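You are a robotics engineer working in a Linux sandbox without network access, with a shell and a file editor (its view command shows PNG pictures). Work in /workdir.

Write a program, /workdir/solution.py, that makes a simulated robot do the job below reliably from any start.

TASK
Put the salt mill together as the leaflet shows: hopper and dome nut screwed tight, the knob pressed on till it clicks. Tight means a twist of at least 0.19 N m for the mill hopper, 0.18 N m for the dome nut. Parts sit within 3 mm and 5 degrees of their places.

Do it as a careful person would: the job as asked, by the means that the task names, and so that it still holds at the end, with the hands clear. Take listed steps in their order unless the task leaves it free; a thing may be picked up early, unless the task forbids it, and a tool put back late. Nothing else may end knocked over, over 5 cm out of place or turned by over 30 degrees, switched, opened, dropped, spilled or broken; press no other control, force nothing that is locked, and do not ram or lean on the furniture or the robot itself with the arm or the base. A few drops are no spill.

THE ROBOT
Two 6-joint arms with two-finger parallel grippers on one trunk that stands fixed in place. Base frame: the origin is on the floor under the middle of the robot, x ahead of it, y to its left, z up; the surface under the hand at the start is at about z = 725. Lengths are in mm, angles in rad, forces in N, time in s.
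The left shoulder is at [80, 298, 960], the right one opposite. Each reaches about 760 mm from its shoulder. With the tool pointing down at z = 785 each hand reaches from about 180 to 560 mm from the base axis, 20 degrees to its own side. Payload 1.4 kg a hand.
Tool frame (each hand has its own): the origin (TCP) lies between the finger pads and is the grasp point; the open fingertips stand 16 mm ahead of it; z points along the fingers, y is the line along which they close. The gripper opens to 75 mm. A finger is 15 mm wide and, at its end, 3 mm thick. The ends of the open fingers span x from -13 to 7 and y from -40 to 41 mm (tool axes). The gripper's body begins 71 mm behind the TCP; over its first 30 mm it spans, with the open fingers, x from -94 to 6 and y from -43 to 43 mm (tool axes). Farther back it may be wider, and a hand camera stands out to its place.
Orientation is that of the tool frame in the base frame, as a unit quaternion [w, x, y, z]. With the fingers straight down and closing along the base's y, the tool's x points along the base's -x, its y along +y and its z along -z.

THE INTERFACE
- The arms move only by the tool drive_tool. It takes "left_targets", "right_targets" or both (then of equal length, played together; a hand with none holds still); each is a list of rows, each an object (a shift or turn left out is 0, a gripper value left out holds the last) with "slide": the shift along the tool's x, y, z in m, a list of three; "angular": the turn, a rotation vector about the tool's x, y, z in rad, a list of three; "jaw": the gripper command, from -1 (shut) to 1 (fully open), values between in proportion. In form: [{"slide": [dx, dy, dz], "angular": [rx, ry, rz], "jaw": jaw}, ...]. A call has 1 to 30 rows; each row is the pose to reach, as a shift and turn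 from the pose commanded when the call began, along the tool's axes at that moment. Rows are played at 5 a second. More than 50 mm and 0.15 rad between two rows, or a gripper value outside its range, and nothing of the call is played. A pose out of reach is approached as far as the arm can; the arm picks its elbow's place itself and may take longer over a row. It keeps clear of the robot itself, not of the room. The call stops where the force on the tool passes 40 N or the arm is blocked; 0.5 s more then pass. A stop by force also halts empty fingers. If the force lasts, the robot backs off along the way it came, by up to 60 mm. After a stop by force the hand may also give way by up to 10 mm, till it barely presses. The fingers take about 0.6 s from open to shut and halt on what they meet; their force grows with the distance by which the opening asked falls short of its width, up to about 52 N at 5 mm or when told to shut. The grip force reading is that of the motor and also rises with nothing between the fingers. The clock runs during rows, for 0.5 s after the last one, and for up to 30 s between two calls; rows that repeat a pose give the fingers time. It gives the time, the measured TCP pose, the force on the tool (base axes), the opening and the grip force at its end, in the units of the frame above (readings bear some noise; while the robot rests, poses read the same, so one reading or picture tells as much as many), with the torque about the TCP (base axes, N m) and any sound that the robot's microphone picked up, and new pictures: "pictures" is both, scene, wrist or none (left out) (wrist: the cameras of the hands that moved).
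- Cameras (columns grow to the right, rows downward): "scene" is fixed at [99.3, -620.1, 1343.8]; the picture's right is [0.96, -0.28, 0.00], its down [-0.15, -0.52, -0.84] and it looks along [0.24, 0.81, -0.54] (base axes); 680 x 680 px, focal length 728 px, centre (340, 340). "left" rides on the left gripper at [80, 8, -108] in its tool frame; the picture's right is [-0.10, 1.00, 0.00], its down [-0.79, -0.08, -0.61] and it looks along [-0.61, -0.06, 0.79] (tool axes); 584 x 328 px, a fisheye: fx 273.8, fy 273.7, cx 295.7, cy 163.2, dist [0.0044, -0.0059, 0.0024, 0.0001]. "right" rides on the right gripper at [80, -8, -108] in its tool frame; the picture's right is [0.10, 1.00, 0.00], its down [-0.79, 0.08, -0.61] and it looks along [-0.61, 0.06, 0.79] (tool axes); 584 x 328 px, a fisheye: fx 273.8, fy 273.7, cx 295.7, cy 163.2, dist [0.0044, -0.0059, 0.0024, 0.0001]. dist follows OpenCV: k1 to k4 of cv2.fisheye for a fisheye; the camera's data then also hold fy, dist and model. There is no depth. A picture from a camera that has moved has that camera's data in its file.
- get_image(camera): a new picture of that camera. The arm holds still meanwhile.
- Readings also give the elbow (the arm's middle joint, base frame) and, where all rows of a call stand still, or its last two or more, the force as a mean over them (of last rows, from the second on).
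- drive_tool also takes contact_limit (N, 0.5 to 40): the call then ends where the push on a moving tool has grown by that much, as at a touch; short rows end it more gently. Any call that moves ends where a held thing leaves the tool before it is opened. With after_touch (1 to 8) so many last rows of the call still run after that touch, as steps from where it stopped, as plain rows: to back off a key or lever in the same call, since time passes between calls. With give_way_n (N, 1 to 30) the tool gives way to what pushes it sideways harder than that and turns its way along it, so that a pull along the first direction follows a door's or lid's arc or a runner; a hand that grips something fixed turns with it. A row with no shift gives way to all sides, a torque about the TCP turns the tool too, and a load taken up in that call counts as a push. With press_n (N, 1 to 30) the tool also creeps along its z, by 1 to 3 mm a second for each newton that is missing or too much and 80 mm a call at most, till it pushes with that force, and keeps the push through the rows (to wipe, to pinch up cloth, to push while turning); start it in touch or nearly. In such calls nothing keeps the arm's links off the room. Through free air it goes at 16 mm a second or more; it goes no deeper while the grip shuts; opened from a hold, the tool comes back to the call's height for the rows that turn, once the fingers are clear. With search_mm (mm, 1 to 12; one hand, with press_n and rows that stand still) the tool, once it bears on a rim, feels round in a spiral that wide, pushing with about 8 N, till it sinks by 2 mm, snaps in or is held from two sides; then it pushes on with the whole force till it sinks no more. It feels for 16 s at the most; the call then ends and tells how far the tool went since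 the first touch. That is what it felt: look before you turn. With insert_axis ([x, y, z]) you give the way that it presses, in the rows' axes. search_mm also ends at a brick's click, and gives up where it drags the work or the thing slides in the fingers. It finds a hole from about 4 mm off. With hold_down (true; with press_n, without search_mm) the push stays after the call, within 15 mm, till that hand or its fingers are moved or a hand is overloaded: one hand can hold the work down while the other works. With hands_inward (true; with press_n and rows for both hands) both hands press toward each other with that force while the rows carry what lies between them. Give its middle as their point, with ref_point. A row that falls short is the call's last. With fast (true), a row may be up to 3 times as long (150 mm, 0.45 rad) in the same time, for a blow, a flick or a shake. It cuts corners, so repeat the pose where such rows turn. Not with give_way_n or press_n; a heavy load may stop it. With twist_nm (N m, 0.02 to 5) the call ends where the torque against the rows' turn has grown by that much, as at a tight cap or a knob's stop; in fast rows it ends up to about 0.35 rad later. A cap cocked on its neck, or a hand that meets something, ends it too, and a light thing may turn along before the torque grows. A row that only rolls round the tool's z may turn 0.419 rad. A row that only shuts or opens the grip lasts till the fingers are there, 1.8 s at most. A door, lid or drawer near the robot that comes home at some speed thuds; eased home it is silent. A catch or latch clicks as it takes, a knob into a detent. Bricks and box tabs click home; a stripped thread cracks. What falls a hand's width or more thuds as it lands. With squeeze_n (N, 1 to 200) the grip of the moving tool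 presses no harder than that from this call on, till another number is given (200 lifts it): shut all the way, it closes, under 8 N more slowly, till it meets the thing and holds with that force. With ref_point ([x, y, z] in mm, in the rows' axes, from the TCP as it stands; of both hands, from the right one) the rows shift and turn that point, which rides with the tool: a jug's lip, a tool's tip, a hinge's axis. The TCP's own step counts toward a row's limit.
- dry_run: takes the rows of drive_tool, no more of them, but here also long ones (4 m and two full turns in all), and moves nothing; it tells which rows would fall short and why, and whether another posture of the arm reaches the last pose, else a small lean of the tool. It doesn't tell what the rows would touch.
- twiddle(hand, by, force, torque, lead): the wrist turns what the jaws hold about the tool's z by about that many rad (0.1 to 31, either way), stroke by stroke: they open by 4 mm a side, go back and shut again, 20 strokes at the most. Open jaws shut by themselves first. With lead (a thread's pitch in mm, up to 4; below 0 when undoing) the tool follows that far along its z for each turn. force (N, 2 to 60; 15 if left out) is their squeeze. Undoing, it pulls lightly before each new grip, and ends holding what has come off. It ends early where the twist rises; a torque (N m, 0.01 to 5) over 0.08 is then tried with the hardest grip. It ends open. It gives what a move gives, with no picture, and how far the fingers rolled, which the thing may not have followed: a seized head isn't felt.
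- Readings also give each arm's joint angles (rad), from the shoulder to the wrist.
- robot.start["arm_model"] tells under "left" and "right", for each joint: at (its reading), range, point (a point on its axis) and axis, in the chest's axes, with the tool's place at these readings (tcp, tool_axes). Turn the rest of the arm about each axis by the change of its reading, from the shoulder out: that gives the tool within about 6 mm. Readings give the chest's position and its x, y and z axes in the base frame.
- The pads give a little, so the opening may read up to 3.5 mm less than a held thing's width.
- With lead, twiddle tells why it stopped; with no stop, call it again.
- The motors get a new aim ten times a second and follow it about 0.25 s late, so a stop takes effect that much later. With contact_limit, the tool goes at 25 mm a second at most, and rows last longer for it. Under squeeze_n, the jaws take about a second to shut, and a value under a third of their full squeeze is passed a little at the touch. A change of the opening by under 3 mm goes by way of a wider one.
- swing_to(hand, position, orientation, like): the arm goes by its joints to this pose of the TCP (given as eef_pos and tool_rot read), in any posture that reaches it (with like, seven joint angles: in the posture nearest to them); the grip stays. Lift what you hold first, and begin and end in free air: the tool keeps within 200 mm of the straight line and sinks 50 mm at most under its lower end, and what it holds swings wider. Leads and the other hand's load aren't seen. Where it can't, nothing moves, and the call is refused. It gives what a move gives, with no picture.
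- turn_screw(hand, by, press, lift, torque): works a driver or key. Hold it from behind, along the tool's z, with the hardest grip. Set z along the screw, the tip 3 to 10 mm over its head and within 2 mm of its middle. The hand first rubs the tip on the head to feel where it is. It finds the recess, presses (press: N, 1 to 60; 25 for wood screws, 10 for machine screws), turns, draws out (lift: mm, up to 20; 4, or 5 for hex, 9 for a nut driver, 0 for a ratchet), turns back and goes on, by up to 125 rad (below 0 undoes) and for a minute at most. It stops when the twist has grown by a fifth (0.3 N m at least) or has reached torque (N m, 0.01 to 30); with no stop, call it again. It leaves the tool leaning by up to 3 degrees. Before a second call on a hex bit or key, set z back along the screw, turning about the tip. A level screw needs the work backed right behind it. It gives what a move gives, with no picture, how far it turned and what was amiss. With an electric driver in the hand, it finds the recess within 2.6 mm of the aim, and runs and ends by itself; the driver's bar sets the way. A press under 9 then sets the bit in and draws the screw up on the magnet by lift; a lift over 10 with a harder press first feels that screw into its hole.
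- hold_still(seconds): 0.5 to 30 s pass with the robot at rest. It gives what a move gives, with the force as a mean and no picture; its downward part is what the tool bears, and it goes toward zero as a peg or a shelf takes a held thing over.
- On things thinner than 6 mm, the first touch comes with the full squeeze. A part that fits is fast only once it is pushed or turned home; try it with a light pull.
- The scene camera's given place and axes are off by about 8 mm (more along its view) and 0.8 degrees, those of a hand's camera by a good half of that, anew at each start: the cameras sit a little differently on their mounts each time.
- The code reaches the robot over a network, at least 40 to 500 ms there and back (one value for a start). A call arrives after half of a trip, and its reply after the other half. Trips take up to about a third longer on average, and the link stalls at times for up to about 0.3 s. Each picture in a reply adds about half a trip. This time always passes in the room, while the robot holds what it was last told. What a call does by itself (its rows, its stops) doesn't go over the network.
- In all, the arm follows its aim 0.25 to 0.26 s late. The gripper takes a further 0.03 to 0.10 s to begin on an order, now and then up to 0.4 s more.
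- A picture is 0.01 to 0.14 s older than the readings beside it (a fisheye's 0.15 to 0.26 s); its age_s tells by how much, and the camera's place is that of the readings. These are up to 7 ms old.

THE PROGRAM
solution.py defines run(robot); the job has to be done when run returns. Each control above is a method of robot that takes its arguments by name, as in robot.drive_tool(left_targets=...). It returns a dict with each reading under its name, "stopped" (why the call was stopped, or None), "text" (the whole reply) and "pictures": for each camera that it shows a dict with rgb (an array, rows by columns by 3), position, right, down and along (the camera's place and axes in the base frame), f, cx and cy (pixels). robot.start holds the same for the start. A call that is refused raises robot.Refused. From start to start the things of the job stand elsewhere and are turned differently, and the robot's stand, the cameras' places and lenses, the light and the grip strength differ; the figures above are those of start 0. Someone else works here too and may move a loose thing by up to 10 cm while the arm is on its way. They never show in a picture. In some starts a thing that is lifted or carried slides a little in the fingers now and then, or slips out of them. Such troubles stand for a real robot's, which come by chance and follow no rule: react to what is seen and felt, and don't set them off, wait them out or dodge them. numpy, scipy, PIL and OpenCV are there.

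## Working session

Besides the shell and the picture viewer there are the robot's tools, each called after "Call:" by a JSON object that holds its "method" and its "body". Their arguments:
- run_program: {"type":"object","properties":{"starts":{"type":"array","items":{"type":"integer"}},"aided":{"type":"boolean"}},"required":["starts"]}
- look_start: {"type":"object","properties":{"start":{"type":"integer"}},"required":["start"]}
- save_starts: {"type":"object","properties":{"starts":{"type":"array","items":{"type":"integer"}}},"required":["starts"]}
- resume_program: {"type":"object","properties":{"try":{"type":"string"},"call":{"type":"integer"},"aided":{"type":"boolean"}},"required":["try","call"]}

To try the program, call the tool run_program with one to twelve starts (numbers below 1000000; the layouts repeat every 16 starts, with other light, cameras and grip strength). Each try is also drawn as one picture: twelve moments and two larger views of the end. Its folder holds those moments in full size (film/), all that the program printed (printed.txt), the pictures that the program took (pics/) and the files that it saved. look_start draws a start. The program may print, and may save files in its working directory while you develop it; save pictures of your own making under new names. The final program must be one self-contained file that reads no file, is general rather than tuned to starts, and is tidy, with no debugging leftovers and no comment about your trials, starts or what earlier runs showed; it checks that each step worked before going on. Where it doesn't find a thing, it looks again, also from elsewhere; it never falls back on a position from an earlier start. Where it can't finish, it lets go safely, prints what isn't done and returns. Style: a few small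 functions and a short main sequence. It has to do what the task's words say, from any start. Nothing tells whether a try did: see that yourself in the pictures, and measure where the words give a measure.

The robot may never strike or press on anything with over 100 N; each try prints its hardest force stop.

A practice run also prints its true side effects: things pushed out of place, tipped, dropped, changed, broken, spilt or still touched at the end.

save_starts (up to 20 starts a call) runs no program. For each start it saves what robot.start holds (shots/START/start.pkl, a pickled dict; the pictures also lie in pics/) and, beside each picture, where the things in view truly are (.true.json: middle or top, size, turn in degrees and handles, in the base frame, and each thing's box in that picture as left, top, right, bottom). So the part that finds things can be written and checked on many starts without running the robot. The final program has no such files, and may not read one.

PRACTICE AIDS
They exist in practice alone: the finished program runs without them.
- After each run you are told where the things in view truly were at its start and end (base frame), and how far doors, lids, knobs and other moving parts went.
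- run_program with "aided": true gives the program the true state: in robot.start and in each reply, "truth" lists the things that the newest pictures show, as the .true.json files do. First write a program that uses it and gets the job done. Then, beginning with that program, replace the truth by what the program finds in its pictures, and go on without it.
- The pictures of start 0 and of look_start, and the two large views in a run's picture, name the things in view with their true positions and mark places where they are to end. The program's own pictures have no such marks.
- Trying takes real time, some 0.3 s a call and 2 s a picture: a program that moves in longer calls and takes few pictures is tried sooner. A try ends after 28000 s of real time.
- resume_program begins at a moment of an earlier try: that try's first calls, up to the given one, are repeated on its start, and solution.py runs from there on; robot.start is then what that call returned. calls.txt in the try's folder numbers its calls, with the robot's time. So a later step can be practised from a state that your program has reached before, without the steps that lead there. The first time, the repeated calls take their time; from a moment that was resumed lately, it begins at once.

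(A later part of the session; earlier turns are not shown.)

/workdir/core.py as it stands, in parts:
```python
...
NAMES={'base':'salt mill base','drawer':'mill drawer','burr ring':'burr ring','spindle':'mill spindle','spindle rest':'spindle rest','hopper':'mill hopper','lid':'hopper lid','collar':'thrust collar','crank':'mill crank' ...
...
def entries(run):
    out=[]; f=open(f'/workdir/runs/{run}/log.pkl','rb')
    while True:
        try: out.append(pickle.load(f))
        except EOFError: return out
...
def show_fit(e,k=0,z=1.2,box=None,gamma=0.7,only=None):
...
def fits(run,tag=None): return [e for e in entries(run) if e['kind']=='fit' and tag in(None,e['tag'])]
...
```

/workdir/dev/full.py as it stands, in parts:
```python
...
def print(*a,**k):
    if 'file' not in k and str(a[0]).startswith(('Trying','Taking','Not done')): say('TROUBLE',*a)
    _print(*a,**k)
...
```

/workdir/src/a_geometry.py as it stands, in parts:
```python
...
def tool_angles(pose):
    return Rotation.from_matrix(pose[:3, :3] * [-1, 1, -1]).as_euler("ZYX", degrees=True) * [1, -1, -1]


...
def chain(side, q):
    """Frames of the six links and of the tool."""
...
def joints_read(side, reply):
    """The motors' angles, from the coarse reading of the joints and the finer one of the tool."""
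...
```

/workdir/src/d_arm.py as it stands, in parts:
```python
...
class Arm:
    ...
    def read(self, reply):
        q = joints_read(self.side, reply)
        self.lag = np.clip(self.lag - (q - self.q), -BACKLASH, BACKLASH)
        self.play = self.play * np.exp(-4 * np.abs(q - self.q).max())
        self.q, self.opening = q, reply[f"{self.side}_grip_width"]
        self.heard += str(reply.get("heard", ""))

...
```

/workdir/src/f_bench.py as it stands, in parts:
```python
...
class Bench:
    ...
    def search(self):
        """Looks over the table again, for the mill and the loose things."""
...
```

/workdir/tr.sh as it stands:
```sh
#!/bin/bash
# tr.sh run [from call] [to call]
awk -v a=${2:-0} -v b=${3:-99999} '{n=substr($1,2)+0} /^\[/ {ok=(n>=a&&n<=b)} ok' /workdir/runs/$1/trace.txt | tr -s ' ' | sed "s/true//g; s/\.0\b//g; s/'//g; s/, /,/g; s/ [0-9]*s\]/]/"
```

```bash
cd /workdir && ./tr.sh 024_start45 108 215 | grep -v "measure base" | cut -c1-200 | head -60
```

```text
[108] pushed [drawer] [-4.9,-5.7,-3.7] ([432,55] y-90 t0 z737)
[111] drawer drawer 1 q0.60 d [0. 0. 0.] r [0. 0. 0.] at [436.5 65.7 736.5] 1 sup [76] ([432,55] y-90 t0 z737)
[111] gap [drawer] [[0.44,0.12],[0.56,0.057],[0.58,0.007],[0.6,-0.001]] ([432,55] y-90 t0 z737)
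[112] CHECKPOINT push the drawer home call 112 real 656 cpu 90
[116] measure crank 1 q0.61 d [-7.8 2.5 2.9] r [-0. -0. 1.3] at [414.9 -23.7 727.9] -17 sup [40] ([461,-47] y-18 t0 z725)
[126] grip crank 1 q0.51 d [-3.2 0.7 7.4] r [0.5 3.6 0.7] at [411.5 -22. 734.6] -16 sup [26] ([461,-46] y-17 t0 z725)
[127] STOPPED stopped in row 3 (left hand): the force on the tool passed its limit at 40 N (the readings are from after the stop); the commanded pose is now the measured one
[128] TROUBLE Trying to draw the base within reach: stopped in row 3 (left hand): the force on the tool passed its limit at 40 N (the readings are from after the stop); the commanded pose is now the m
[164] measure crank 1 q0.41 d [ 1. -0.5 0.1] r [-0. 0. -0.1] at [436.2 -34.9 725.1] -17 sup [46] ([474,-55] y-17 t0 z725)
[171] grip crank 1 q0.50 d [ 0.4 -0.8 1.3] r [-0.5 0.1 -0.5] at [435.7 -34.2 725.7] -17 sup [15] ([474,-55] y-17 t0 z725)
[178] measure crank 1 q0.42 d [-0.9 -0.7 0.2] r [ 0. -0. 1.9] at [266.6 245.2 725.2] -58 sup [111] ([295,210] y-60 t0 z725)
[188] grip base 1 q0.67 d [ 0.6 -0.3 0.5] r [ 0.2 0. -0. ] at [441. 66.4 725.4] 1 sup [81] ([450,55] y-90 t0 z725)
[193] slid [base] [-17.7,-6.7,-0] 0.034 730.2 ([426,43] y-89 t2 z725)
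[194] slid [base] [0.7,3.5,-0] 0.03 729.5 ([407,34] y-90 t1 z725)
[200] CHECKPOINT draw the base within reach call 200 real 906 cpu 118
[202] measure burr ring 1 q0.62 d [ 2.2 0.9 -1.5] r [-0. 0. -0.] at [473.6 202.5 723.5] -0 sup [90] ([483,190] y-102 t0 z725)
[211] grip burr ring 1 q0.70 d [ 0.5 -0. 1.4] r [0.4 0.7 0. ] at [473.2 202.2 724.2] -0 sup [37] ([483,190] y-102 t0 z725)
[213] TROUBLE Trying to put the burr ring in: no free way
```

```bash
cd /workdir && ./tr.sh 024_start53 51 | cut -c1-200 | head -40;  ./tr.sh 024_start54 51 110 | cut -c1-200 | head -30
```

```text
[51] CHECKPOINT find the parts call 51 real 428 cpu 67
[54] measure drawer 1 q0.12 d [ 3.7 -0.1 2.2] r [-0. -0. 6.3] at [329.1 31.2 727.2] 179 sup [17] ([323,97] y75 t0 z725)
[54] TROUBLE Trying to put the drawer in: the drawer is not where it was seen
[81] measure base 1 q0.65 d [-1.2 -0.2 -1. ] r [-0. -0. -0.1] at [489.9 1.1 724.2] -1 sup [186,181,275,191,184,144] ([500,5] y-90 t0 z725)
[83] measure drawer 1 q0.65 d [ 0.2 -0.6 -0.3] r [-0. 0. 0.5] at [303.9 97.4 724.7] 165 sup [0] ([323,97] y75 t0 z725)
[88] grip drawer 1 q0.49 d [ 1.3 -0.1 2.1] r [-0.4 0.6 0.1] at [303.3 100.5 726.6] 165 sup [1] ([325,99] y75 t1 z727)
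[90] STOPPED stopped in row 10 (right hand): the held thing left the tool; the commanded pose is now the measured one
[90] EXTRA heard thud,thud
[91] TROUBLE Trying to put the drawer in: stopped in row 10 (right hand): the held thing left the tool; the commanded pose is now the measured one
[121] measure base 1 q0.62 d [-0. 0.1 -0.5] r [-0. -0. -0.] at [489.9 1.2 724.5] -1 sup [177,193,292,180,170,152] ([500,5] y-90 t0 z725)
[121] TROUBLE Trying to put the drawer in: the drawer was not found
[149] measure base 1 q0.62 d [ 0. -0. -0.5] r [-0. -0. 0.] at [489.9 1.2 724.5] -1 sup [170,188,271,195,152,139] ([500,5] y-90 t0 z725)
[149] TROUBLE Trying to put the drawer in: the drawer was not found
[149] TROUBLE Not done: put the drawer in
[150] END real 892 cpu 151
[51] CHECKPOINT find the parts call 51 real 438 cpu 68
[53] measure hopper 1 q0.72 d [-0.1 0.9 -1. ] r [ 0. -0. 0.] at [455.6 -80.8 724. ] -0 sup [44] ([471,-74] y-52 t0 z725)
[59] grip hopper 1 q0.81 d [ 0.2 0.4 -0.8] r [-0. -0.3 0. ] at [456.3 -80.4 723.9] -0 sup [39] ([470,-74] y-52 t0 z725)
[66] measure hopper 1 q0.76 d [-0.1 1.5 -0.8] r [ 0. -0. -0.] at [ 438.2 -120.6 724.2] -0 sup [29] ([454,-115] y-52 t0 z725)
[68] measure crank 1 q0.65 d [ 0.5 -0.1 0.2] r [-0. 0. 0.4] at [424.9 51.1 725.2] -24 sup [27] ([467,45] y-23 t0 z725)
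[76] grip crank 1 q0.82 d [0.4 0.1 0.9] r [-0.2 -0.1 -3.9] at [425.9 52.5 726.4] -28 sup [16] ([468,44] y-26 t1 z725)
[83] measure crank 1 q0.70 d [2.3 0.7 0.1] r [-0. -0. -0.3] at [ 572.9 -215.1 725.1] -0 sup [8] ([623,-206] y1 t0 z725)
[86] measure drawer 1 q0.64 d [-0.5 0.1 -0.1] r [0. 0. 0.2] at [456.6 156.5 724.9] 127 sup [71] ([474,154] y38 t0 z725)
[91] grip drawer 1 q0.59 d [-2.3 -1.2 0.4] r [0.9 0.6 1.1] at [455.4 157.2 724.9] 129 sup [49] ([472,156] y39 t0 z725)
[93] STOPPED stopped in row 1 (left hand): the held thing left the tool; the commanded pose is now the measured one
[94] TROUBLE Trying to put the drawer in: stopped in row 1 (left hand): the held thing left the tool; the commanded pose is now the measured one
```

```bash
cd /workdir && cat > calls.py <<'EOF'
from core import *
import sys
run,a,b=sys.argv[1],int(sys.argv[2]),int(sys.argv[3]); names=sys.argv[4:]
T={}
for e in entries(run):
    if e['kind']!='call': continue
    r=e['reply']; T.update({t['name']:t for t in r.get('truth') or []})
    if a<=e['n']<=b:
        s='left' if 'left_targets' in e['kw'] or 'left' in (e['kw'].get('camera'),e['kw'].get('hand')) else 'right'
        if s+'_eef_pos' not in r: print(e['n'],e['name'],s); continue
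        P=chain(s,joints_read(s,r))[6]
        print(e['n'],e['name'][:5],s[0],len(e['kw'].get(s+'_targets',[])),np.round(r[s+'_eef_pos']),tool_angles(P).round(),r[s+'_grip_width'],np.round(r[s+'_force']),np.delete(r[s+'_joint angles'],2).round(2),*['%s y%d t%d'%(T[NAMES[n]]['centre'],T[NAMES[n]]['yaw'],T[NAMES[n]]['tilt']) for n in names],r.get('heard') or '')
EOF
./py calls.py 024_start45 113 130 crank base | sed 's/\.0\b//g; s/  */ /g'; cat > t.py <<'EOF'
from core import *
F=[e for e in fits('024_start45') if e['n'] in (116,126)]
ims=[show_fit(e,0,1.4) for e in F[:2]]
cv2.imwrite('v/a.png',np.hstack(ims)[...,::-1])
EOF
./py t.py
```

```text
113 drive r 21 [ 301. -358. 1022.] [1. 8. 1.] 43.8 [-3. 2. -4.] [-0.2 -0.04 1.68 1.37 1.56 -0.22] [461, -47, 735] y-18 t0 [450, 55, 766] y-90 t0 
114 drive l 30 [476. -63. 815.] [-16. 28. 3.] 25.7 [-8. 5. 0.] [0.73 0.95 1.13 0.59 1.72 0.4 ] [461, -47, 735] y-18 t0 [450, 55, 766] y-90 t0 
115 drive l 5 [489. -65. 795.] [-16. 29. 4.] 25.7 [-8. 6. 1.] [0.72 1.01 1.1 0.54 1.72 0.38] [461, -47, 735] y-18 t0 [450, 55, 766] y-90 t0 
116 get_image left
117 drive l 4 [480. -62. 771.] [-15. 29. 4.] 25.7 [-0. 2. 2.] [0.73 1.02 1.19 0.45 1.74 0.42] [461, -47, 735] y-18 t0 [450, 55, 766] y-90 t0 
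118 drive l 4 [481. -65. 767.] [-14. 30. 4.] 25.7 [2. 0. 3.] [0.73 1.02 1.19 0.43 1.74 0.42] [461, -47, 735] y-18 t0 [450, 55, 766] y-90 t0 
119 drive l 2 [480. -65. 767.] [-15. 29. 4.] 25.7 [-1. 0. 2.] [0.73 1.02 1.19 0.43 1.73 0.4 ] [461, -47, 735] y-18 t0 [450, 55, 766] y-90 t0 
120 drive l 2 [480. -63. 764.] [-15. 29. 4.] 25.7 [-3. 2. 2.] [0.73 1.03 1.19 0.43 1.73 0.41] [461, -47, 735] y-18 t0 [450, 55, 766] y-90 t0 
121 drive l 2 [479. -61. 761.] [-15. 29. 4.] 25.7 [ 2. -2. 1.] [0.73 1.03 1.2 0.42 1.73 0.41] [461, -47, 735] y-18 t0 [450, 55, 766] y-90 t0 
122 drive l 2 [482. -62. 762.] [-15. 30. 4.] 25.7 [ 2. -1. 1.] [0.73 1.03 1.2 0.41 1.74 0.41] [461, -47, 735] y-18 t0 [450, 55, 766] y-90 t0 
123 drive l 2 [482. -62. 762.] [-15. 30. 4.] 25.7 [ 1. -1. 0.] [0.73 1.03 1.2 0.41 1.74 0.41] [461, -47, 735] y-18 t0 [450, 55, 766] y-90 t0 
124 drive l 2 [481. -62. 762.] [-15. 29. 4.] 25.7 [ 1. -2. -0.] [0.73 1.03 1.2 0.42 1.74 0.41] [461, -47, 735] y-18 t0 [450, 55, 766] y-90 t0 
125 drive l 2 [480. -62. 761.] [-15. 29. 4.] 6.2 [-2. 0. 0.] [0.73 1.03 1.2 0.42 1.74 0.41] [461, -46, 735] y-17 t0 [450, 55, 766] y-90 t0 
126 get_image left
127 drive l 4 [480. -61. 768.] [-15. 29. 4.] 0.3 [ 3. -2. 1.] [0.73 1.02 1.2 0.44 1.74 0.41] [474, -55, 735] y-17 t0 [450, 55, 766] y-90 t0 
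128 swing l 0 [480. -62. 768.] [-15. 29. 4.] 0.3 [-1. 2. -1.] [0.73 1.02 1.2 0.44 1.74 0.41] [474, -55, 735] y-17 t0 [450, 55, 766] y-90 t0 
129 swing l 0 [480. -62. 768.] [-15. 29. 4.] 0.3 [-2. 2. -0.] [0.73 1.02 1.2 0.44 1.74 0.41] [474, -55, 735] y-17 t0 [450, 55, 766] y-90 t0 
130 drive l 2 [480. -62. 768.] [-15. 29. 4.] 0.3 [-1. 1. 0.] [0.73 1.02 1.2 0.44 1.74 0.41] [474, -55, 735] y-17 t0 [450, 55, 766] y-90 t0 
```

View /workdir/v/a.png

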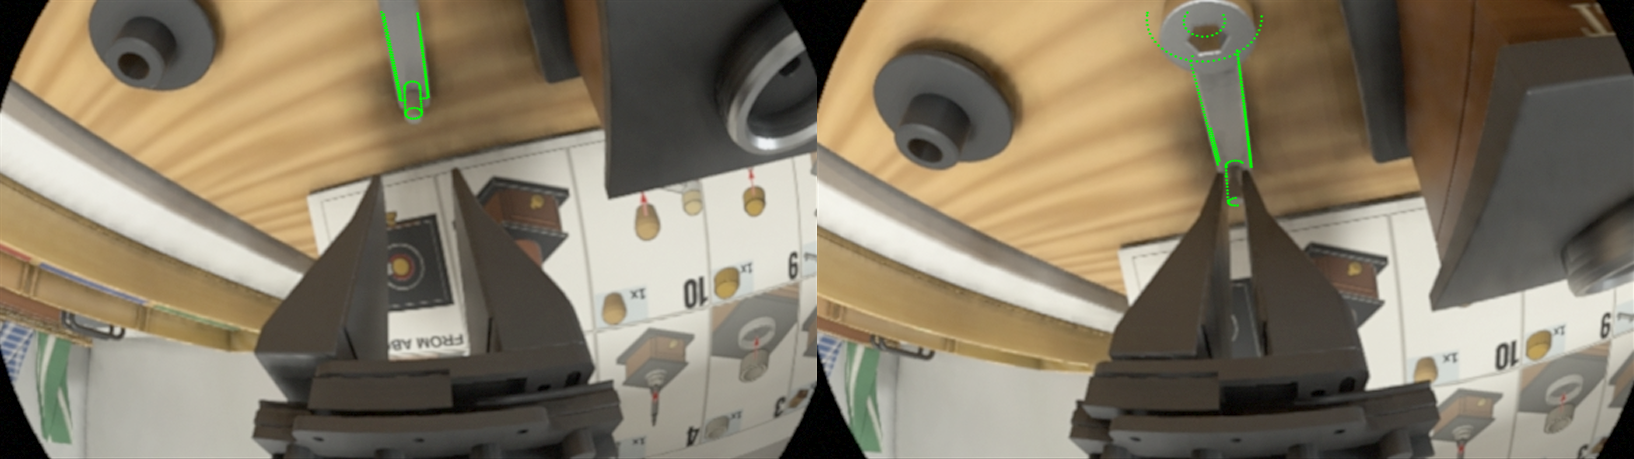

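```bash
cd /workdir && ./py calls.py 024_start45 210 222 "burr ring" | sed 's/\.0\b//g; s/  */ /g'; ./tr.sh 024_start45 213 275 | cut -c1-160 | head -20; ./py calls.py 024_start53 83 91 drawer | sed 's/\.0\b//g; s/  */ /g';  ./py calls.py 024_start54 89 94 drawer | sed 's/\.0\b//g; s/  */ /g'; ./py calls.py 023_start32 381 386 drawer | sed 's/\.0\b//g; s/  */ /g'; grep -l "left the tool" runs/*/trace.txt
```

```text
210 drive l 2 [479. 186. 757.] [17. 35. 3.] 34.5 [-2. 1. 1.] [ 0.33 0.64 2.04 -0.09 1.87 0.52] [483, 190, 735] y-102 t0 
211 get_image left
212 drive l 6 [478. 186. 779.] [17. 35. 3.] 34.5 [-1. 0. -3.] [0.33 0.57 2.02 0.01 1.87 0.52] [482, 191, 756] y-102 t1 
213 drive l 23 [398. 33. 860.] [-42. 37. 3.] 34.5 [0. 1. 1.] [ 0.63 0.34 2.01 0.16 1.46 -0.08] [406, 37, 837] y-160 t1 
214 swing l 0 [398. 35. 860.] [-42. 37. 3.] 34.5 [-1. 1. 0.] [ 0.63 0.34 2.01 0.16 1.46 -0.08] [406, 38, 836] y-160 t1 
215 drive l 2 [398. 34. 860.] [-42. 37. 3.] 34.5 [0. 1. 0.] [ 0.63 0.34 2.01 0.16 1.46 -0.08] [406, 38, 836] y-160 t1 
216 swing r 0 [ 301. -362. 1023.] [0. 7. 2.] 75 [-1. -0. -0.] [-0.21 -0.03 1.67 1.37 1.57 -0.22] [406, 38, 836] y-160 t1 
217 drive l 2 [398. 34. 860.] [-42. 37. 3.] 34.5 [-1. -0. -1.] [ 0.63 0.34 2.01 0.16 1.46 -0.08] [406, 38, 836] y-160 t1 
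218 drive l 19 [ 321. -181. 788.] [-43. 37. 5.] 34.5 [1. 1. 2.] [1.09 0.86 1.47 0.17 1.7 0.28] [333, -174, 760] y-162 t1 
219 drive l 6 [ 323. -181. 763.] [-42. 37. 5.] 34.5 [-1. 3. 3.] [1.09 0.91 1.49 0.1 1.7 0.28] [334, -174, 735] y-162 t1 
220 drive l 1 [ 323. -181. 763.] [-42. 37. 5.] 34.5 [0. 1. 3.] [1.09 0.91 1.49 0.1 1.7 0.28] [334, -174, 735] y-162 t1 
221 drive l 2 [ 323. -182. 763.] [-42. 37. 5.] 50.9 [-1. 0. 2.] [1.09 0.91 1.49 0.1 1.7 0.28] [334, -174, 735] y-162 t0 
222 drive l 5 [ 323. -181. 791.] [-42. 37. 4.] 50.9 [-0. 0. -2.] [1.09 0.86 1.46 0.19 1.7 0.28] [334, -174, 735] y-162 t0 
[213] TROUBLE Trying to put the burr ring in: no free way
[223] measure burr ring 1 q0.67 d [-1.3 -0.5 -1.2] r [0. 0. 0.] at [ 331.6 -167.4 723.8] 0 sup [75] ([334,-174] y-162 t0 z725)
[248] measure base 1 q0.63 d [ 0.3 0.2 -0.6] r [ 0. -0. -0.] at [399.4 43.8 725. ] 2 sup [195,252,190,43,145,85] ([408,34] y-90 t0 z725)
[250] measure burr ring 1 q0.67 d [ 0.7 0.4 -0.7] r [-0. 0. -0.] at [ 331. -165. 724.3] -0 sup [7] ([334,-174] y-162 t0 z725)
[255] grip burr ring 1 q0.72 d [ 1.6 0.3 -0.5] r [0.6 0.7 0. ] at [ 331.4 -163.8 724. ] -0 sup [3] ([334,-173] y-162 t0 z725)
[258] offer [burr ring] [[17.4,19.6,0.9],[-122,31.9,-0]] 1 ([404,32] y-160 t1 z821)
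[260] measure base 2 q0.59 d [ 0.6 -0.2 -0.6] r [ 0. -0. 0.1] at [400. 43.6 724.4] 2 sup [76] ([408,34] y-90 t0 z725)
[260] watcher [] [-1.1,-3.1,-0.7] 0.475 1
[260] grip burr ring 1 q0.65 d [-0.4 0. 0.3] r [0.1 1. 0. ] at [396. 41.8 820.6] 2 sup [76,1] ([404,32] y-160 t1 z821)
[264] measure base 2 q0.61 d [-1.3 -0. 0.6] r [-0. 0. -0.4] at [398.7 43.6 725.6] 1 sup [70] ([408,34] y-90 t0 z725)
[264] watcher [] [1.7,-3.2,-1.2] 0.45 1
[264] grip burr ring 1 q0.57 d [-0.7 -0.3 0.4] r [-0.4 -0.1 -0. ] at [400.9 45.4 813.4] 2 sup [70,1] ([409,35] y-160 t2 z813)
[266] over [burr ring] 82 [0,0,0] [0.7,0.9,5] ([407,35] y-161 t2 z813)
[267] dipped [burr ring,spindle] [-0.2,-0.6,-3.1] ([406,33] y-161 t1 z805) ([398,204] y-84 t0 z731)
[268] again [burr ring,spindle] [0.3,-0.1,-4.2] ([407,34] y-161 t1 z804) ([398,204] y-84 t0 z731)
[273] over [burr ring] 82 [0,0,0] [0.6,0.7,3.9] ([406,35] y-160 t1 z812)
[274] dipped [burr ring,spindle] [-0.4,0.1,-3.5] ([406,34] y-160 t1 z805) ([398,204] y-84 t0 z731)
[275] again [burr ring,spindle] [0.3,0.2,-7.7] ([407,34] y-160 t1 z800) ([398,204] y-84 t0 z731)
83 get_image right
84 drive r 5 [325. 103. 776.] [166. 18. 1.] 74.9 [2. 1. 2.] [ 0.97 1.05 1.04 1.15 1.28 -1.94] [323, 97, 746] y75 t0 
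85 drive r 3 [325. 102. 769.] [165. 18. 0.] 74.9 [-0. -2. 2.] [ 0.97 1.06 1.04 1.14 1.28 -1.93] [323, 97, 746] y75 t0 
86 drive r 2 [326. 103. 770.] [166. 18. 0.] 74.9 [-3. -3. -1.] [ 0.97 1.06 1.04 1.14 1.28 -1.94] [323, 97, 746] y75 t0 
87 drive r 2 [328. 106. 773.] [166. 18. 1.] 55 [-4. -6. 0.] [ 0.97 1.06 1.03 1.14 1.28 -1.94] [325, 99, 748] y75 t1 
88 get_image right
89 drive r 6 [326. 103. 791.] [166. 18. 0.] 55 [-1. 1. -5.] [ 0.97 1.04 0.99 1.22 1.28 -1.94] [323, 97, 766] y75 t0 
90 drive r 30 [239. 96. 912.] [158. 19. 1.] 0.2 [-2. -4. -1.] [ 1.12 0.66 1.2 1.29 1.25 -1.64] [367, 249, 49] y45 t110 thud, thud
91 swing r 0 [240. 95. 912.] [159. 19. 1.] 0.2 [-0. 2. 2.] [ 1.12 0.66 1.2 1.3 1.25 -1.66] [371, 205, 32] y-87 t90 
89 drive l 2 [491. 129. 778.] [39. 20. 2.] 26 [-0. 0. -0.] [0.4 0.83 1.46 0.66 1.86 1.04] [473, 155, 746] y39 t0 
90 drive l 2 [491. 128. 778.] [39. 20. 2.] 6.9 [ 0. -1. 0.] [0.4 0.83 1.46 0.65 1.85 1.04] [472, 156, 746] y39 t0 
91 get_image left
92 drive l 4 [490. 129. 800.] [39. 19. 1.] 0 [ 0. 0. -3.] [0.4 0.79 1.43 0.73 1.85 1.04] [473, 153, 750] y39 t4 
93 drive l 22 [489. 129. 799.] [38. 19. 1.] 0 [-3. 1. -1.] [0.4 0.79 1.44 0.73 1.85 1.03] [471, 155, 746] y39 t0 
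94 swing l 0 [489. 129. 799.] [38. 19. 1.] 0 [-0. -0. 1.] [0.4 0.79 1.44 0.73 1.85 1.03] [471, 155, 746] y39 t0 
381 drive l 3 [278. 296. 767.] [-57. 21. -1.] 75 [0. 1. 3.] [-0.05 0.13 2.68 0.13 1.26 -1.01] [283, 290, 746] y-149 t0 
382 drive l 2 [278. 295. 767.] [-57. 21. -1.] 55.4 [1. 0. 5.] [-0.05 0.13 2.68 0.13 1.26 -1.01] [283, 289, 746] y-149 t0 
383 get_image left
384 drive l 6 [281. 295. 794.] [-57. 22. -1.] 55.4 [ 0. 1. -4.] [-0.05 0. 2.64 0.28 1.26 -1. ] [285, 289, 772] y-149 t1 
385 drive l 29 [288. 295. 969.] [-57. 23. -4.] 0.1 [ 1. -0. 3.] [-0.04 -0.34 2.14 1.06 1.27 -0.97] [283, 305, 746] y-122 t0 
386 swing l 0 [288. 295. 969.] [-57. 23. -4.] 0.1 [-1. 0. -0.] [-0.04 -0.34 2.14 1.06 1.27 -0.98] [283, 305, 746] y-122 t0 
runs/021_start27/trace.txt
runs/023_start32/trace.txt
runs/024_start53/trace.txt
runs/024_start54/trace.txt
```

```bash
cd /workdir && cat > torq.py <<'EOF'
import re,sys,glob
for d in sorted(glob.glob('runs/'+sys.argv[1])):
    for part in ('hopper','dome nut'):
        L=[l for l in open(d+'/trace.txt') if " torque ['%s'"%part in l]
        out=[]; last=None
        for l in L[-int(sys.argv[2]):]:
            n=int(l[1:].split()[0]); m=re.search(r"\] (\S+) (\S+) true",l[l.index("'base'"):]); y=[round(float(x)) for x in re.findall(r' y(-?[\d.]+)',l)]
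            out.append(('| ' if last and n>last+1 else '')+'%.1f/%.2f@%s'%(float(m[1]),float(m[2]),(y[0]-(y[1] if part!='hopper' and len(y)>2 else y[-1]))%360 if y else '?')); last=n
        print(d[-2:],part[:4],len(L),' '.join(out))
EOF
python3 torq.py '024_*' 16; ./tr.sh 024_start46 | grep "torque \[dome" | tail -22 | cut -c1-200
```

```text
44 hopp 4 0.8/0.29@278 1.0/0.37@276 1.0/0.37@274 1.1/0.42@272
44 dome 25 0.7/0.35@348 0.7/0.36@344 0.8/0.32@340 0.8/0.36@337 0.8/0.34@333 0.8/0.32@329 0.8/0.33@325 0.7/0.41@322 0.7/0.37@318 0.8/0.45@314 0.8/0.48@310 0.8/0.47@306 0.8/0.45@302 0.8/0.48@298 0.8/0.44@294 1.1/0.63@293
45 hopp 5 0.7/0.27@225 0.7/0.26@223 0.9/0.35@222 1.0/0.38@220 1.1/0.40@218
45 dome 20 0.7/0.28@0 0.7/0.24@356 0.7/0.31@353 0.7/0.32@349 0.7/0.31@345 0.7/0.32@341 0.7/0.40@337 0.7/0.33@333 0.7/0.38@329 0.7/0.39@326 0.7/0.36@322 0.8/0.47@319 0.8/0.43@315 0.7/0.43@311 0.9/0.54@309 1.1/0.59@307
46 hopp 6 0.6/0.23@178 0.7/0.27@176 0.8/0.32@174 1.0/0.36@173 1.0/0.38@171 1.0/0.38@169
46 dome 111 0.9/0.53@68 0.9/0.45@63 0.9/0.53@61 0.9/0.52@57 0.9/0.53@53 1.0/0.57@53 0.9/0.44@53 0.7/0.27@53 0.7/0.40@52 0.8/0.44@48 0.9/0.51@45 | 0.4/0.17@44 0.6/0.22@45 0.8/0.47@44 0.8/0.47@40 1.0/0.59@39
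47 hopp 5 0.6/0.23@206 0.7/0.27@204 0.7/0.27@202 1.0/0.37@201 1.1/0.41@199
47 dome 16 0.3/0.19@83 0.5/0.29@82 0.6/0.33@79 0.7/0.39@76 0.6/0.35@73 0.6/0.37@69 0.7/0.40@66 0.7/0.39@62 0.7/0.38@59 0.8/0.43@55 0.7/0.43@51 0.8/0.43@47 0.8/0.44@45 0.8/0.47@41 0.8/0.48@38 1.2/0.68@38
48 hopp 7 0.6/0.24@203 0.7/0.28@201 0.8/0.29@199 0.8/0.32@197 0.9/0.34@195 1.0/0.38@193 1.0/0.38@191
48 dome 20 0.9/0.26@45 0.9/0.29@41 0.9/0.34@37 0.9/0.32@33 0.9/0.34@29 0.9/0.37@26 0.9/0.35@21 0.9/0.37@19 0.9/0.39@15 0.9/0.40@11 0.9/0.40@7 0.9/0.42@3 0.9/0.45@0 0.9/0.41@356 0.9/0.53@352 1.1/0.64@352
49 hopp 4 0.7/0.28@327 0.8/0.31@325 1.0/0.36@323 1.0/0.38@321
49 dome 49 0.8/0.25@178 0.8/0.31@176 0.8/0.30@172 0.8/0.32@168 0.8/0.33@164 0.8/0.35@161 0.8/0.40@157 0.8/0.33@153 0.8/0.41@149 0.8/0.45@146 0.9/0.52@143 0.9/0.45@139 0.9/0.43@135 0.8/0.43@131 1.0/0.56@129 1.2/0.62@127
50 hopp 7 0.7/0.26@255 0.8/0.30@254 0.9/0.34@252 1.0/0.37@250 1.0/0.38@248 1.0/0.36@246 1.1/0.41@244
50 dome 204 0.8/0.19@109 0.8/0.30@105 0.8/0.29@101 0.8/0.29@97 0.8/0.32@94 0.8/0.32@90 0.8/0.35@87 0.8/0.36@83 0.8/0.41@79 0.8/0.39@75 0.8/0.41@71 0.8/0.41@67 0.8/0.42@63 0.8/0.47@60 0.8/0.45@55 1.0/0.58@53
51 hopp 3 0.7/0.27@92 1.0/0.37@91 1.0/0.40@89
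51 dome 33 0.9/0.42@304 0.9/0.41@300 0.9/0.36@296 0.9/0.51@293 0.9/0.46@289 0.9/0.43@285 0.9/0.50@281 0.9/0.54@279 | 0.5/0.19@278 0.7/0.20@279 0.9/0.26@278 0.9/0.45@278 0.8/0.33@278 0.8/0.19@278 0.8/0.35@277 1.0/0.57@278
52 hopp 5 0.7/0.25@333 0.8/0.29@331 0.7/0.28@329 0.9/0.35@327 1.0/0.39@325
52 dome 22 0.9/0.28@348 0.9/0.35@344 0.9/0.33@340 0.8/0.28@337 0.8/0.31@333 0.8/0.37@329 0.8/0.37@325 0.8/0.39@322 0.8/0.38@318 0.8/0.42@314 0.8/0.42@310 0.8/0.41@306 0.8/0.43@302 0.8/0.45@298 0.8/0.43@294 1.0/0.58@293
53 hopp 0 
53 dome 0 
54 hopp 3 0.7/0.26@64 0.7/0.28@62 1.0/0.38@61
54 dome 33 0.8/0.36@229 0.8/0.34@225 0.8/0.38@221 0.8/0.38@217 0.8/0.38@213 0.8/0.38@209 0.8/0.35@205 0.8/0.44@201 | 0.5/0.16@201 0.6/0.22@200 0.8/0.29@200 0.8/0.37@198 0.8/0.40@195 0.8/0.41@191 0.9/0.51@188 1.2/0.68@187
55 hopp 3 0.8/0.29@299 0.9/0.35@297 1.1/0.40@295
55 dome 30 0.9/0.35@215 0.9/0.35@211 0.9/0.41@209 0.9/0.37@204 0.9/0.33@200 0.9/0.38@197 0.9/0.38@193 0.9/0.44@189 0.9/0.47@186 1.0/0.44@182 1.0/0.43@178 | 0.5/0.20@177 0.7/0.24@177 0.8/0.28@177 0.8/0.42@174 1.0/0.57@173
[672] torque [dome nut,spindle,base] 0.7 0.357 ([460,36] y166 t1 z896) ([459,36] y78 t1 z787) ([458,35] y-89 t0 z725)
[673] torque [dome nut,spindle,base] 0.7 0.382 ([460,36] y162 t1 z896) ([459,36] y77 t1 z787) ([458,35] y-89 t0 z725)
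[674] torque [dome nut,spindle,base] 0.8 0.44 ([460,36] y159 t1 z896) ([459,36] y77 t1 z787) ([458,35] y-89 t0 z725)
[675] torque [dome nut,spindle,base] 0.8 0.44 ([460,36] y155 t2 z895) ([459,36] y77 t2 z787) ([458,35] y-89 t0 z725)
[676] torque [dome nut,spindle,base] 0.7 0.423 ([461,36] y151 t2 z895) ([459,36] y77 t2 z787) ([458,35] y-89 t0 z725)
[677] torque [dome nut,spindle,base] 0.7 0.409 ([461,36] y147 t2 z895) ([459,36] y77 t2 z787) ([458,35] y-89 t0 z725)
[678] torque [dome nut,spindle,base] 0.9 0.534 ([461,36] y144 t2 z895) ([459,36] y76 t2 z787) ([458,35] y-89 t0 z725)
[679] torque [dome nut,spindle,base] 0.9 0.449 ([461,36] y139 t2 z895) ([459,36] y76 t2 z787) ([458,35] y-89 t0 z725)
[680] torque [dome nut,spindle,base] 0.9 0.526 ([461,35] y136 t2 z895) ([459,36] y75 t2 z787) ([458,35] y-89 t0 z725)
[681] torque [dome nut,spindle,base] 0.9 0.522 ([461,35] y132 t2 z895) ([459,36] y75 t2 z787) ([458,35] y-89 t0 z725)
[682] torque [dome nut,spindle,base] 0.9 0.534 ([461,35] y128 t2 z895) ([459,36] y75 t2 z787) ([458,35] y-89 t0 z725)
[683] torque [dome nut,spindle,base] 1 0.57 ([461,35] y127 t2 z895) ([459,36] y74 t2 z787) ([458,35] y-89 t0 z725)
[684] torque [dome nut,spindle,base] 0.9 0.442 ([461,35] y127 t2 z895) ([459,36] y74 t2 z787) ([458,35] y-89 t0 z725)
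[685] torque [dome nut,spindle,base] 0.661 0.273 ([460,35] y130 t1 z896) ([459,36] y77 t1 z787) ([458,35] y-89 t0 z725)
[686] torque [dome nut,spindle,base] 0.7 0.396 ([460,35] y128 t1 z896) ([459,36] y76 t1 z787) ([458,35] y-89 t0 z725)
[687] torque [dome nut,spindle,base] 0.8 0.443 ([460,35] y124 t1 z896) ([459,36] y76 t1 z787) ([458,35] y-89 t0 z725)
[688] torque [dome nut,spindle,base] 0.9 0.51 ([460,36] y121 t1 z896) ([459,36] y76 t1 z787) ([458,35] y-89 t0 z725)
[694] torque [dome nut,spindle,base] 0.449 0.166 ([459,36] y126 t0 z896) ([459,36] y82 t0 z787) ([458,35] y-89 t0 z725)
[695] torque [dome nut,spindle,base] 0.637 0.222 ([459,36] y123 t0 z896) ([459,36] y78 t0 z787) ([458,35] y-89 t0 z725)
[696] torque [dome nut,spindle,base] 0.8 0.468 ([460,36] y120 t1 z896) ([459,36] y76 t1 z787) ([458,35] y-89 t0 z725)
[697] torque [dome nut,spindle,base] 0.8 0.469 ([460,36] y116 t1 z896) ([459,36] y76 t1 z787) ([458,35] y-89 t0 z725)
[698] torque [dome nut,spindle,base] 1 0.59 ([460,37] y113 t1 z896) ([459,36] y74 t1 z787) ([458,35] y-89 t0 z725)
```

View /workdir/runs/024_start54/film.png

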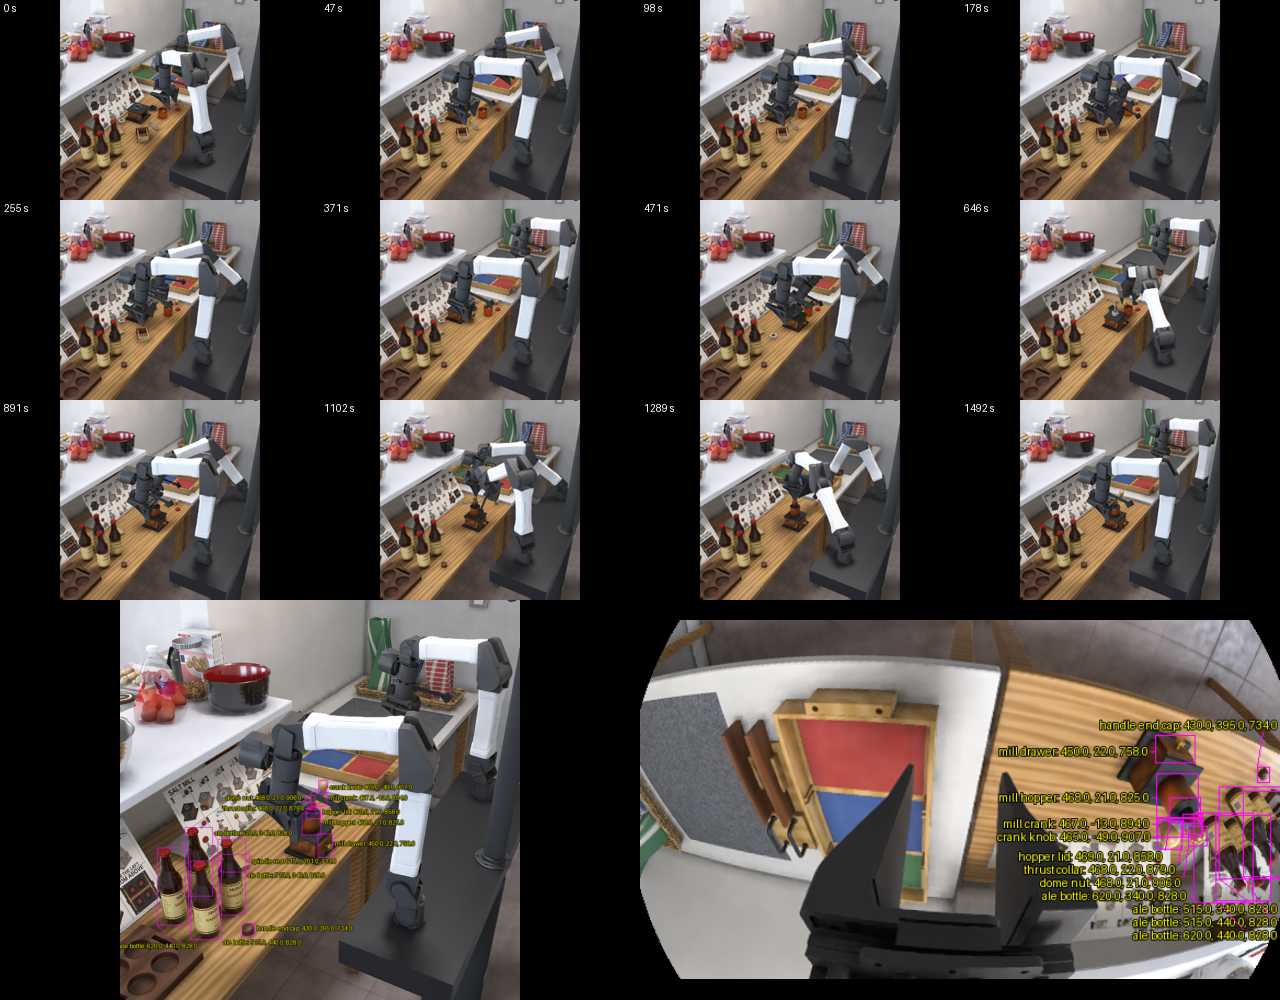

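```bash
cd /workdir && cat > nut.py <<'EOF'
from core import *
import re
def nut_log(run):
    L=open(f'runs/{run}/trace.txt').read().split('\n')
    ck=[int(l[1:].split()[0]) for l in L if 'CHECKPOINT put the dome nut on' in l or 'CHECKPOINT screw the dome' in l]
    notes={}
    for l in L:
        m=re.match(r"\[(\d+) .*(torque|stroke) \['dome nut', 'spindle', '\w+'\] (\S+) (\S+) (\S+)",l)
        if m: notes[int(m[1])]=(m[2],m[3],m[4],m[5])
    T={}; tot=0; prev=None; rows=[]
    for e in entries(run):
        if e['kind']!='call': continue
        T.update({t['name']:t for t in e['reply'].get('truth') or []})
        if len(ck) and ck[0]<=e['n']<=(ck+[9999])[1]:
            a=T['dome nut']['yaw']-T['mill crank']['yaw']
            if prev is not None: tot+=(prev-a+60)%360-60
            prev=a; rows.append((e['n'],tot,T['dome nut']['foot_top_z'][0],T['dome nut']['centre'][2],T['mill crank']['yaw'],T['dome nut']['tilt'],notes.get(e['n']),e['reply'].get('heard')))
    return rows
if __name__=='__main__':
  for d in sorted(glob.glob('runs/'+sys.argv[1])):
    rows=nut_log(d[5:])
    if not rows: continue
    zs={}
    for r in rows: zs.setdefault(r[2],r[1])
    first=[r for r in rows if r[6] and r[6][0]=='torque']
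    print(d[-2:],'z steps',{int(k):int(v) for k,v in zs.items()},'firm from',first[0][1] if first else None,'end',rows[-1][1],[r[7] for r in rows if r[7]])
    print('    ',' '.join('%d:%s'%(r[1],r[6][3] if r[6][0]=='stroke' else 'T'+r[6][1][:3]) for i,r in enumerate(rows) if r[6] and r[1]>1500 and (r[6][0]=='stroke' or not rows[i+1][6] or (not rows[i+7][6] if i+7<len(rows) else 0) and rows[i+6][6])))
EOF
./py nut.py '024_*'
```

```text
44 z steps {902: 0, 901: 163, 900: 577, 899: 996, 898: 1272, 897: 1678, 896: 1948, 895: 2262} firm from 2207.0 end 2287.0 []
     1544:0.154 1678:0.154 1813:0.161 1948:0.161 2082:0.161 2206:0.593 2266:T0.8 2287:T1.1
45 z steps {902: 0, 901: 124, 900: 543, 899: 948, 898: 1353, 897: 1625, 896: 2027, 895: 2280} firm from 2220.0 end 2280.0 []
     1625:0.129 1757:0.129 1892:0.129 2027:0.129 2162:0.212 2219:0.689 2260:T0.7 2280:T1.1
46 z steps {902: 0, 901: 163, 900: 581, 899: 852, 898: 1301, 897: 1571, 896: 1975, 895: 2266} firm from 714.0 end 2305.0 []
     1571:0.286 1704:0.377 1841:0.284 1975:0.276 2109:0.333 2231:0.7 2291:T0.9 2299:T0.9 2306:T1.0
47 z steps {902: 0, 901: 151, 900: 557, 899: 960, 898: 1231, 897: 1635, 896: 2040, 895: 2243} firm from 2243.0 end 2288.0 []
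     1635:0.144 1771:0.143 1906:0.143 2040:0.143 2172:0.232 2243:0.143 2271:T0.8 2289:T1.2
48 z steps {902: 0, 901: 204, 900: 625, 899: 896, 898: 1301, 897: 1706, 896: 1976, 895: 2213} firm from 2213.0 end 2272.0 []
     1572:0.171 1706:0.182 1841:0.172 1976:0.172 2111:0.185 2213:0.8 2253:T0.9 2272:T1.1
49 z steps {902: 0, 901: 160, 900: 565, 899: 971, 898: 1241, 897: 1645, 896: 1937, 895: 2254} firm from 1912.0 end 2291.0 []
     1510:0.231 1645:0.224 1779:0.227 1910:0.402 1985:T0.3 2008:T0.3 2024:T0.2 2032:T0.2 2168:0.311 2239:0.8 2273:T0.8 2291:T1.2
50 z steps {902: 0, 901: 183, 900: 591, 899: 995, 898: 1265, 897: 1586, 896: 1944, 895: 2292} firm from 1393.0 end 2291.0 []
     1565:T0.3 1590:T0.3 1664:T0.3 1689:T0.3 1711:T0.2 1843:0.423 1916:T0.3 1941:T0.3 2015:T0.3 2040:T0.3 2109:T0.3 2124:T0.8 2198:T0.4 2216:T0.7 2271:T0.8 2292:T1.0
51 z steps {902: 0, 901: 185, 900: 604, 899: 882, 898: 1286, 897: 1691, 896: 1962, 895: 2300} firm from 2220.0 end 2301.0 []
     1557:0.217 1691:0.231 1826:0.231 1961:0.231 2096:0.222 2219:0.686 2278:T0.9 2300:T0.9 2299:T0.7 2301:T1.0
52 z steps {902: 0, 901: 208, 900: 613, 899: 882, 898: 1287, 897: 1692, 896: 1962, 895: 2261} firm from 2218.0 end 2285.0 []
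     1558:0.165 1692:0.168 1826:0.167 1962:0.165 2097:0.173 2218:0.667 2264:T0.8 2286:T1.0
54 z steps {902: 0, 901: 158, 900: 573, 899: 976, 898: 1248, 897: 1651, 896: 2057, 895: 2282} firm from 2187.0 end 2282.0 []
     1517:0.181 1651:0.181 1786:0.191 1921:0.181 2057:0.191 2186:0.417 2244:T0.8 2268:T0.8 2269:T0.6 2282:T1.2
55 z steps {902: 0, 901: 164, 900: 568, 899: 972, 898: 1242, 897: 1647, 896: 2052, 895: 2238} firm from 2183.0 end 2270.0 []
     1513:0.188 1647:0.188 1783:0.185 1917:0.185 2052:0.186 2183:0.417 2242:T0.9 2264:T1.0 2269:T1.0
```

```bash
cd /workdir && cat > hop.py <<'EOF'
from core import *
import re
for d in sorted(glob.glob('runs/'+sys.argv[1])):
    run=d[5:]; L=open(f'runs/{run}/trace.txt').read().split('\n')
    ck=[int(l[1:].split()[0]) for l in L if 'CHECKPOINT put the hopper on' in l or 'CHECKPOINT screw the hopper' in l]
    notes={}
    for l in L:
        m=re.match(r"\[(\d+) .*(torque|stroke) \['hopper', 'spindle', '\w+'\] (\S+) (\S+) (\S+)",l)
        if m: notes[int(m[1])]=(m[2],m[3],m[4],m[5])
    T={}; tot=0; prev=None; out=[]
    for e in entries(run):
        if e['kind']!='call': continue
        r=e['reply']; T.update({t['name']:t for t in r.get('truth') or []})
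        if len(ck) and ck[0]<=e['n']<=(ck+[9999])[1]:
            a=T['mill hopper']['yaw']-T['salt mill base']['yaw']
            if prev is not None: tot+=(prev-a+60)%360-60
            prev=a; n=notes.get(e['n'])
            if n and tot>500: out.append('%d:%s'%(tot,'%.2f'%(float(n[3])*0.38) if n[0]=='stroke' else 'T%s(%.2f,b%d)'%(n[2][:4],max(r['left_torque'][2],r['right_torque'][2],key=abs),T['salt mill base']['yaw'])))
    print(d[-2:],' '.join(out),'end',tot)
EOF
./py hop.py '024_*'; ./tr.sh 024_start50 | grep "torque \[dome" | head -70 | awk '{printf "%s/%s ",$5,$6}'
```

```text
44 556:0.13 695:0.34 708:-0.13 708:T0.29(0.35,b-86) 710:T0.36(0.36,b-86) 712:T0.37(0.42,b-86) 714:T0.41(0.44,b-86) end 714.0
45 555:0.14 689:0.26 705:-0.15 706:T0.27(0.33,b-90) 708:T0.26(0.34,b-90) 709:T0.34(0.39,b-90) 711:T0.37(0.41,b-90) 713:T0.4(0.41,b-90) end 713.0
46 555:0.14 693:0.16 707:-0.10 707:T0.23(0.32,b-89) 709:T0.27(0.37,b-89) 711:T0.32(0.43,b-89) 712:T0.36(0.40,b-89) 714:T0.37(0.47,b-89) 716:T0.38(0.41,b-89) end 716.0
47 558:0.27 694:0.30 705:-0.12 706:T0.22(0.32,b-91) 708:T0.26(0.33,b-91) 710:T0.27(0.34,b-91) 711:T0.37(0.38,b-91) 713:T0.40(0.43,b-91) end 713.0
48 556:0.27 696:0.12 705:-0.15 705:T0.24(0.27,b-91) 707:T0.28(0.34,b-91) 709:T0.28(0.32,b-91) 711:T0.32(0.38,b-91) 713:T0.34(0.41,b-91) 715:T0.37(0.42,b-91) 717:T0.38(0.44,b-91) end 717.0
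49 556:0.12 695:0.30 706:-0.12 706:T0.28(0.30,b-93) 708:T0.31(0.33,b-93) 710:T0.36(0.35,b-93) 712:T0.38(0.37,b-93) end 712.0
50 554:0.22 695:0.09 707:-0.11 708:T0.26(0.31,b-88) 709:T0.30(0.32,b-88) 711:T0.33(0.38,b-88) 713:T0.37(0.42,b-88) 715:T0.37(0.46,b-88) 717:T0.36(0.41,b-88) 719:T0.40(0.43,b-88) end 719.0
51 558:0.15 696:0.30 706:-0.14 707:T0.27(0.32,b-87) 708:T0.37(0.34,b-87) 710:T0.39(0.41,b-87) end 710.0
52 558:0.14 696:0.30 707:0.03 707:T0.24(0.33,b-89) 709:T0.28(0.33,b-89) 711:T0.28(0.38,b-89) 713:T0.35(0.38,b-89) 715:T0.39(0.40,b-89) end 715.0
53  end 0
54 546:0.27 683:0.21 707:-0.04 708:T0.26(0.30,b-93) 710:T0.28(0.38,b-93) 711:T0.38(0.37,b-93) end 711.0
55 552:0.30 693:0.30 706:-0.14 706:T0.29(0.30,b-87) 708:T0.35(0.33,b-87) 710:T0.4(0.37,b-87) end 710.0
0.35/0.097 0.351/0.087 0.351/0.111 0.351/0.109 0.359/0.114 0.351/0.11 0.351/0.096 0.351/0.068 0.351/0.117 0.35/0.1 0.351/0.107 0.343/0.035 0.343/0.084 0.351/0.084 0.351/0.099 0.351/0.119 0.351/0.133 0.351/0.095 0.343/0.136 0.343/0.115 0.343/0.076 0.343/0.068 0.341/0.117 0.349/0.075 0.349/0.095 0.322/0.073 0.322/0.058 0.322/0.102 0.323/0.1 0.33/0.101 0.323/0.086 0.323/0.059 0.323/0.111 0.323/0.083 0.324/0.081 0.324/0.08 0.325/0.074 0.323/0.075 0.323/0.061 0.323/0.053 0.31/0.085 0.31/0.077 0.31/0.068 0.31/0.086 0.31/0.074 0.31/0.122 0.302/0.058 0.302/0.082 0.309/0.132 0.309/0.126 0.304/0.085 0.309/0.077 0.309/0.1 0.31/0.095 0.31/0.111 0.309/0.108 0.309/0.071 0.31/0.115 0.309/0.08 0.309/0.107 0.309/0.068 0.309/0.098 0.305/0.064 0.305/0.085 0.305/0.116 0.305/0.098 0.305/0.127 0.305/0.104 0.314/0.092 0.314/0.116 
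```

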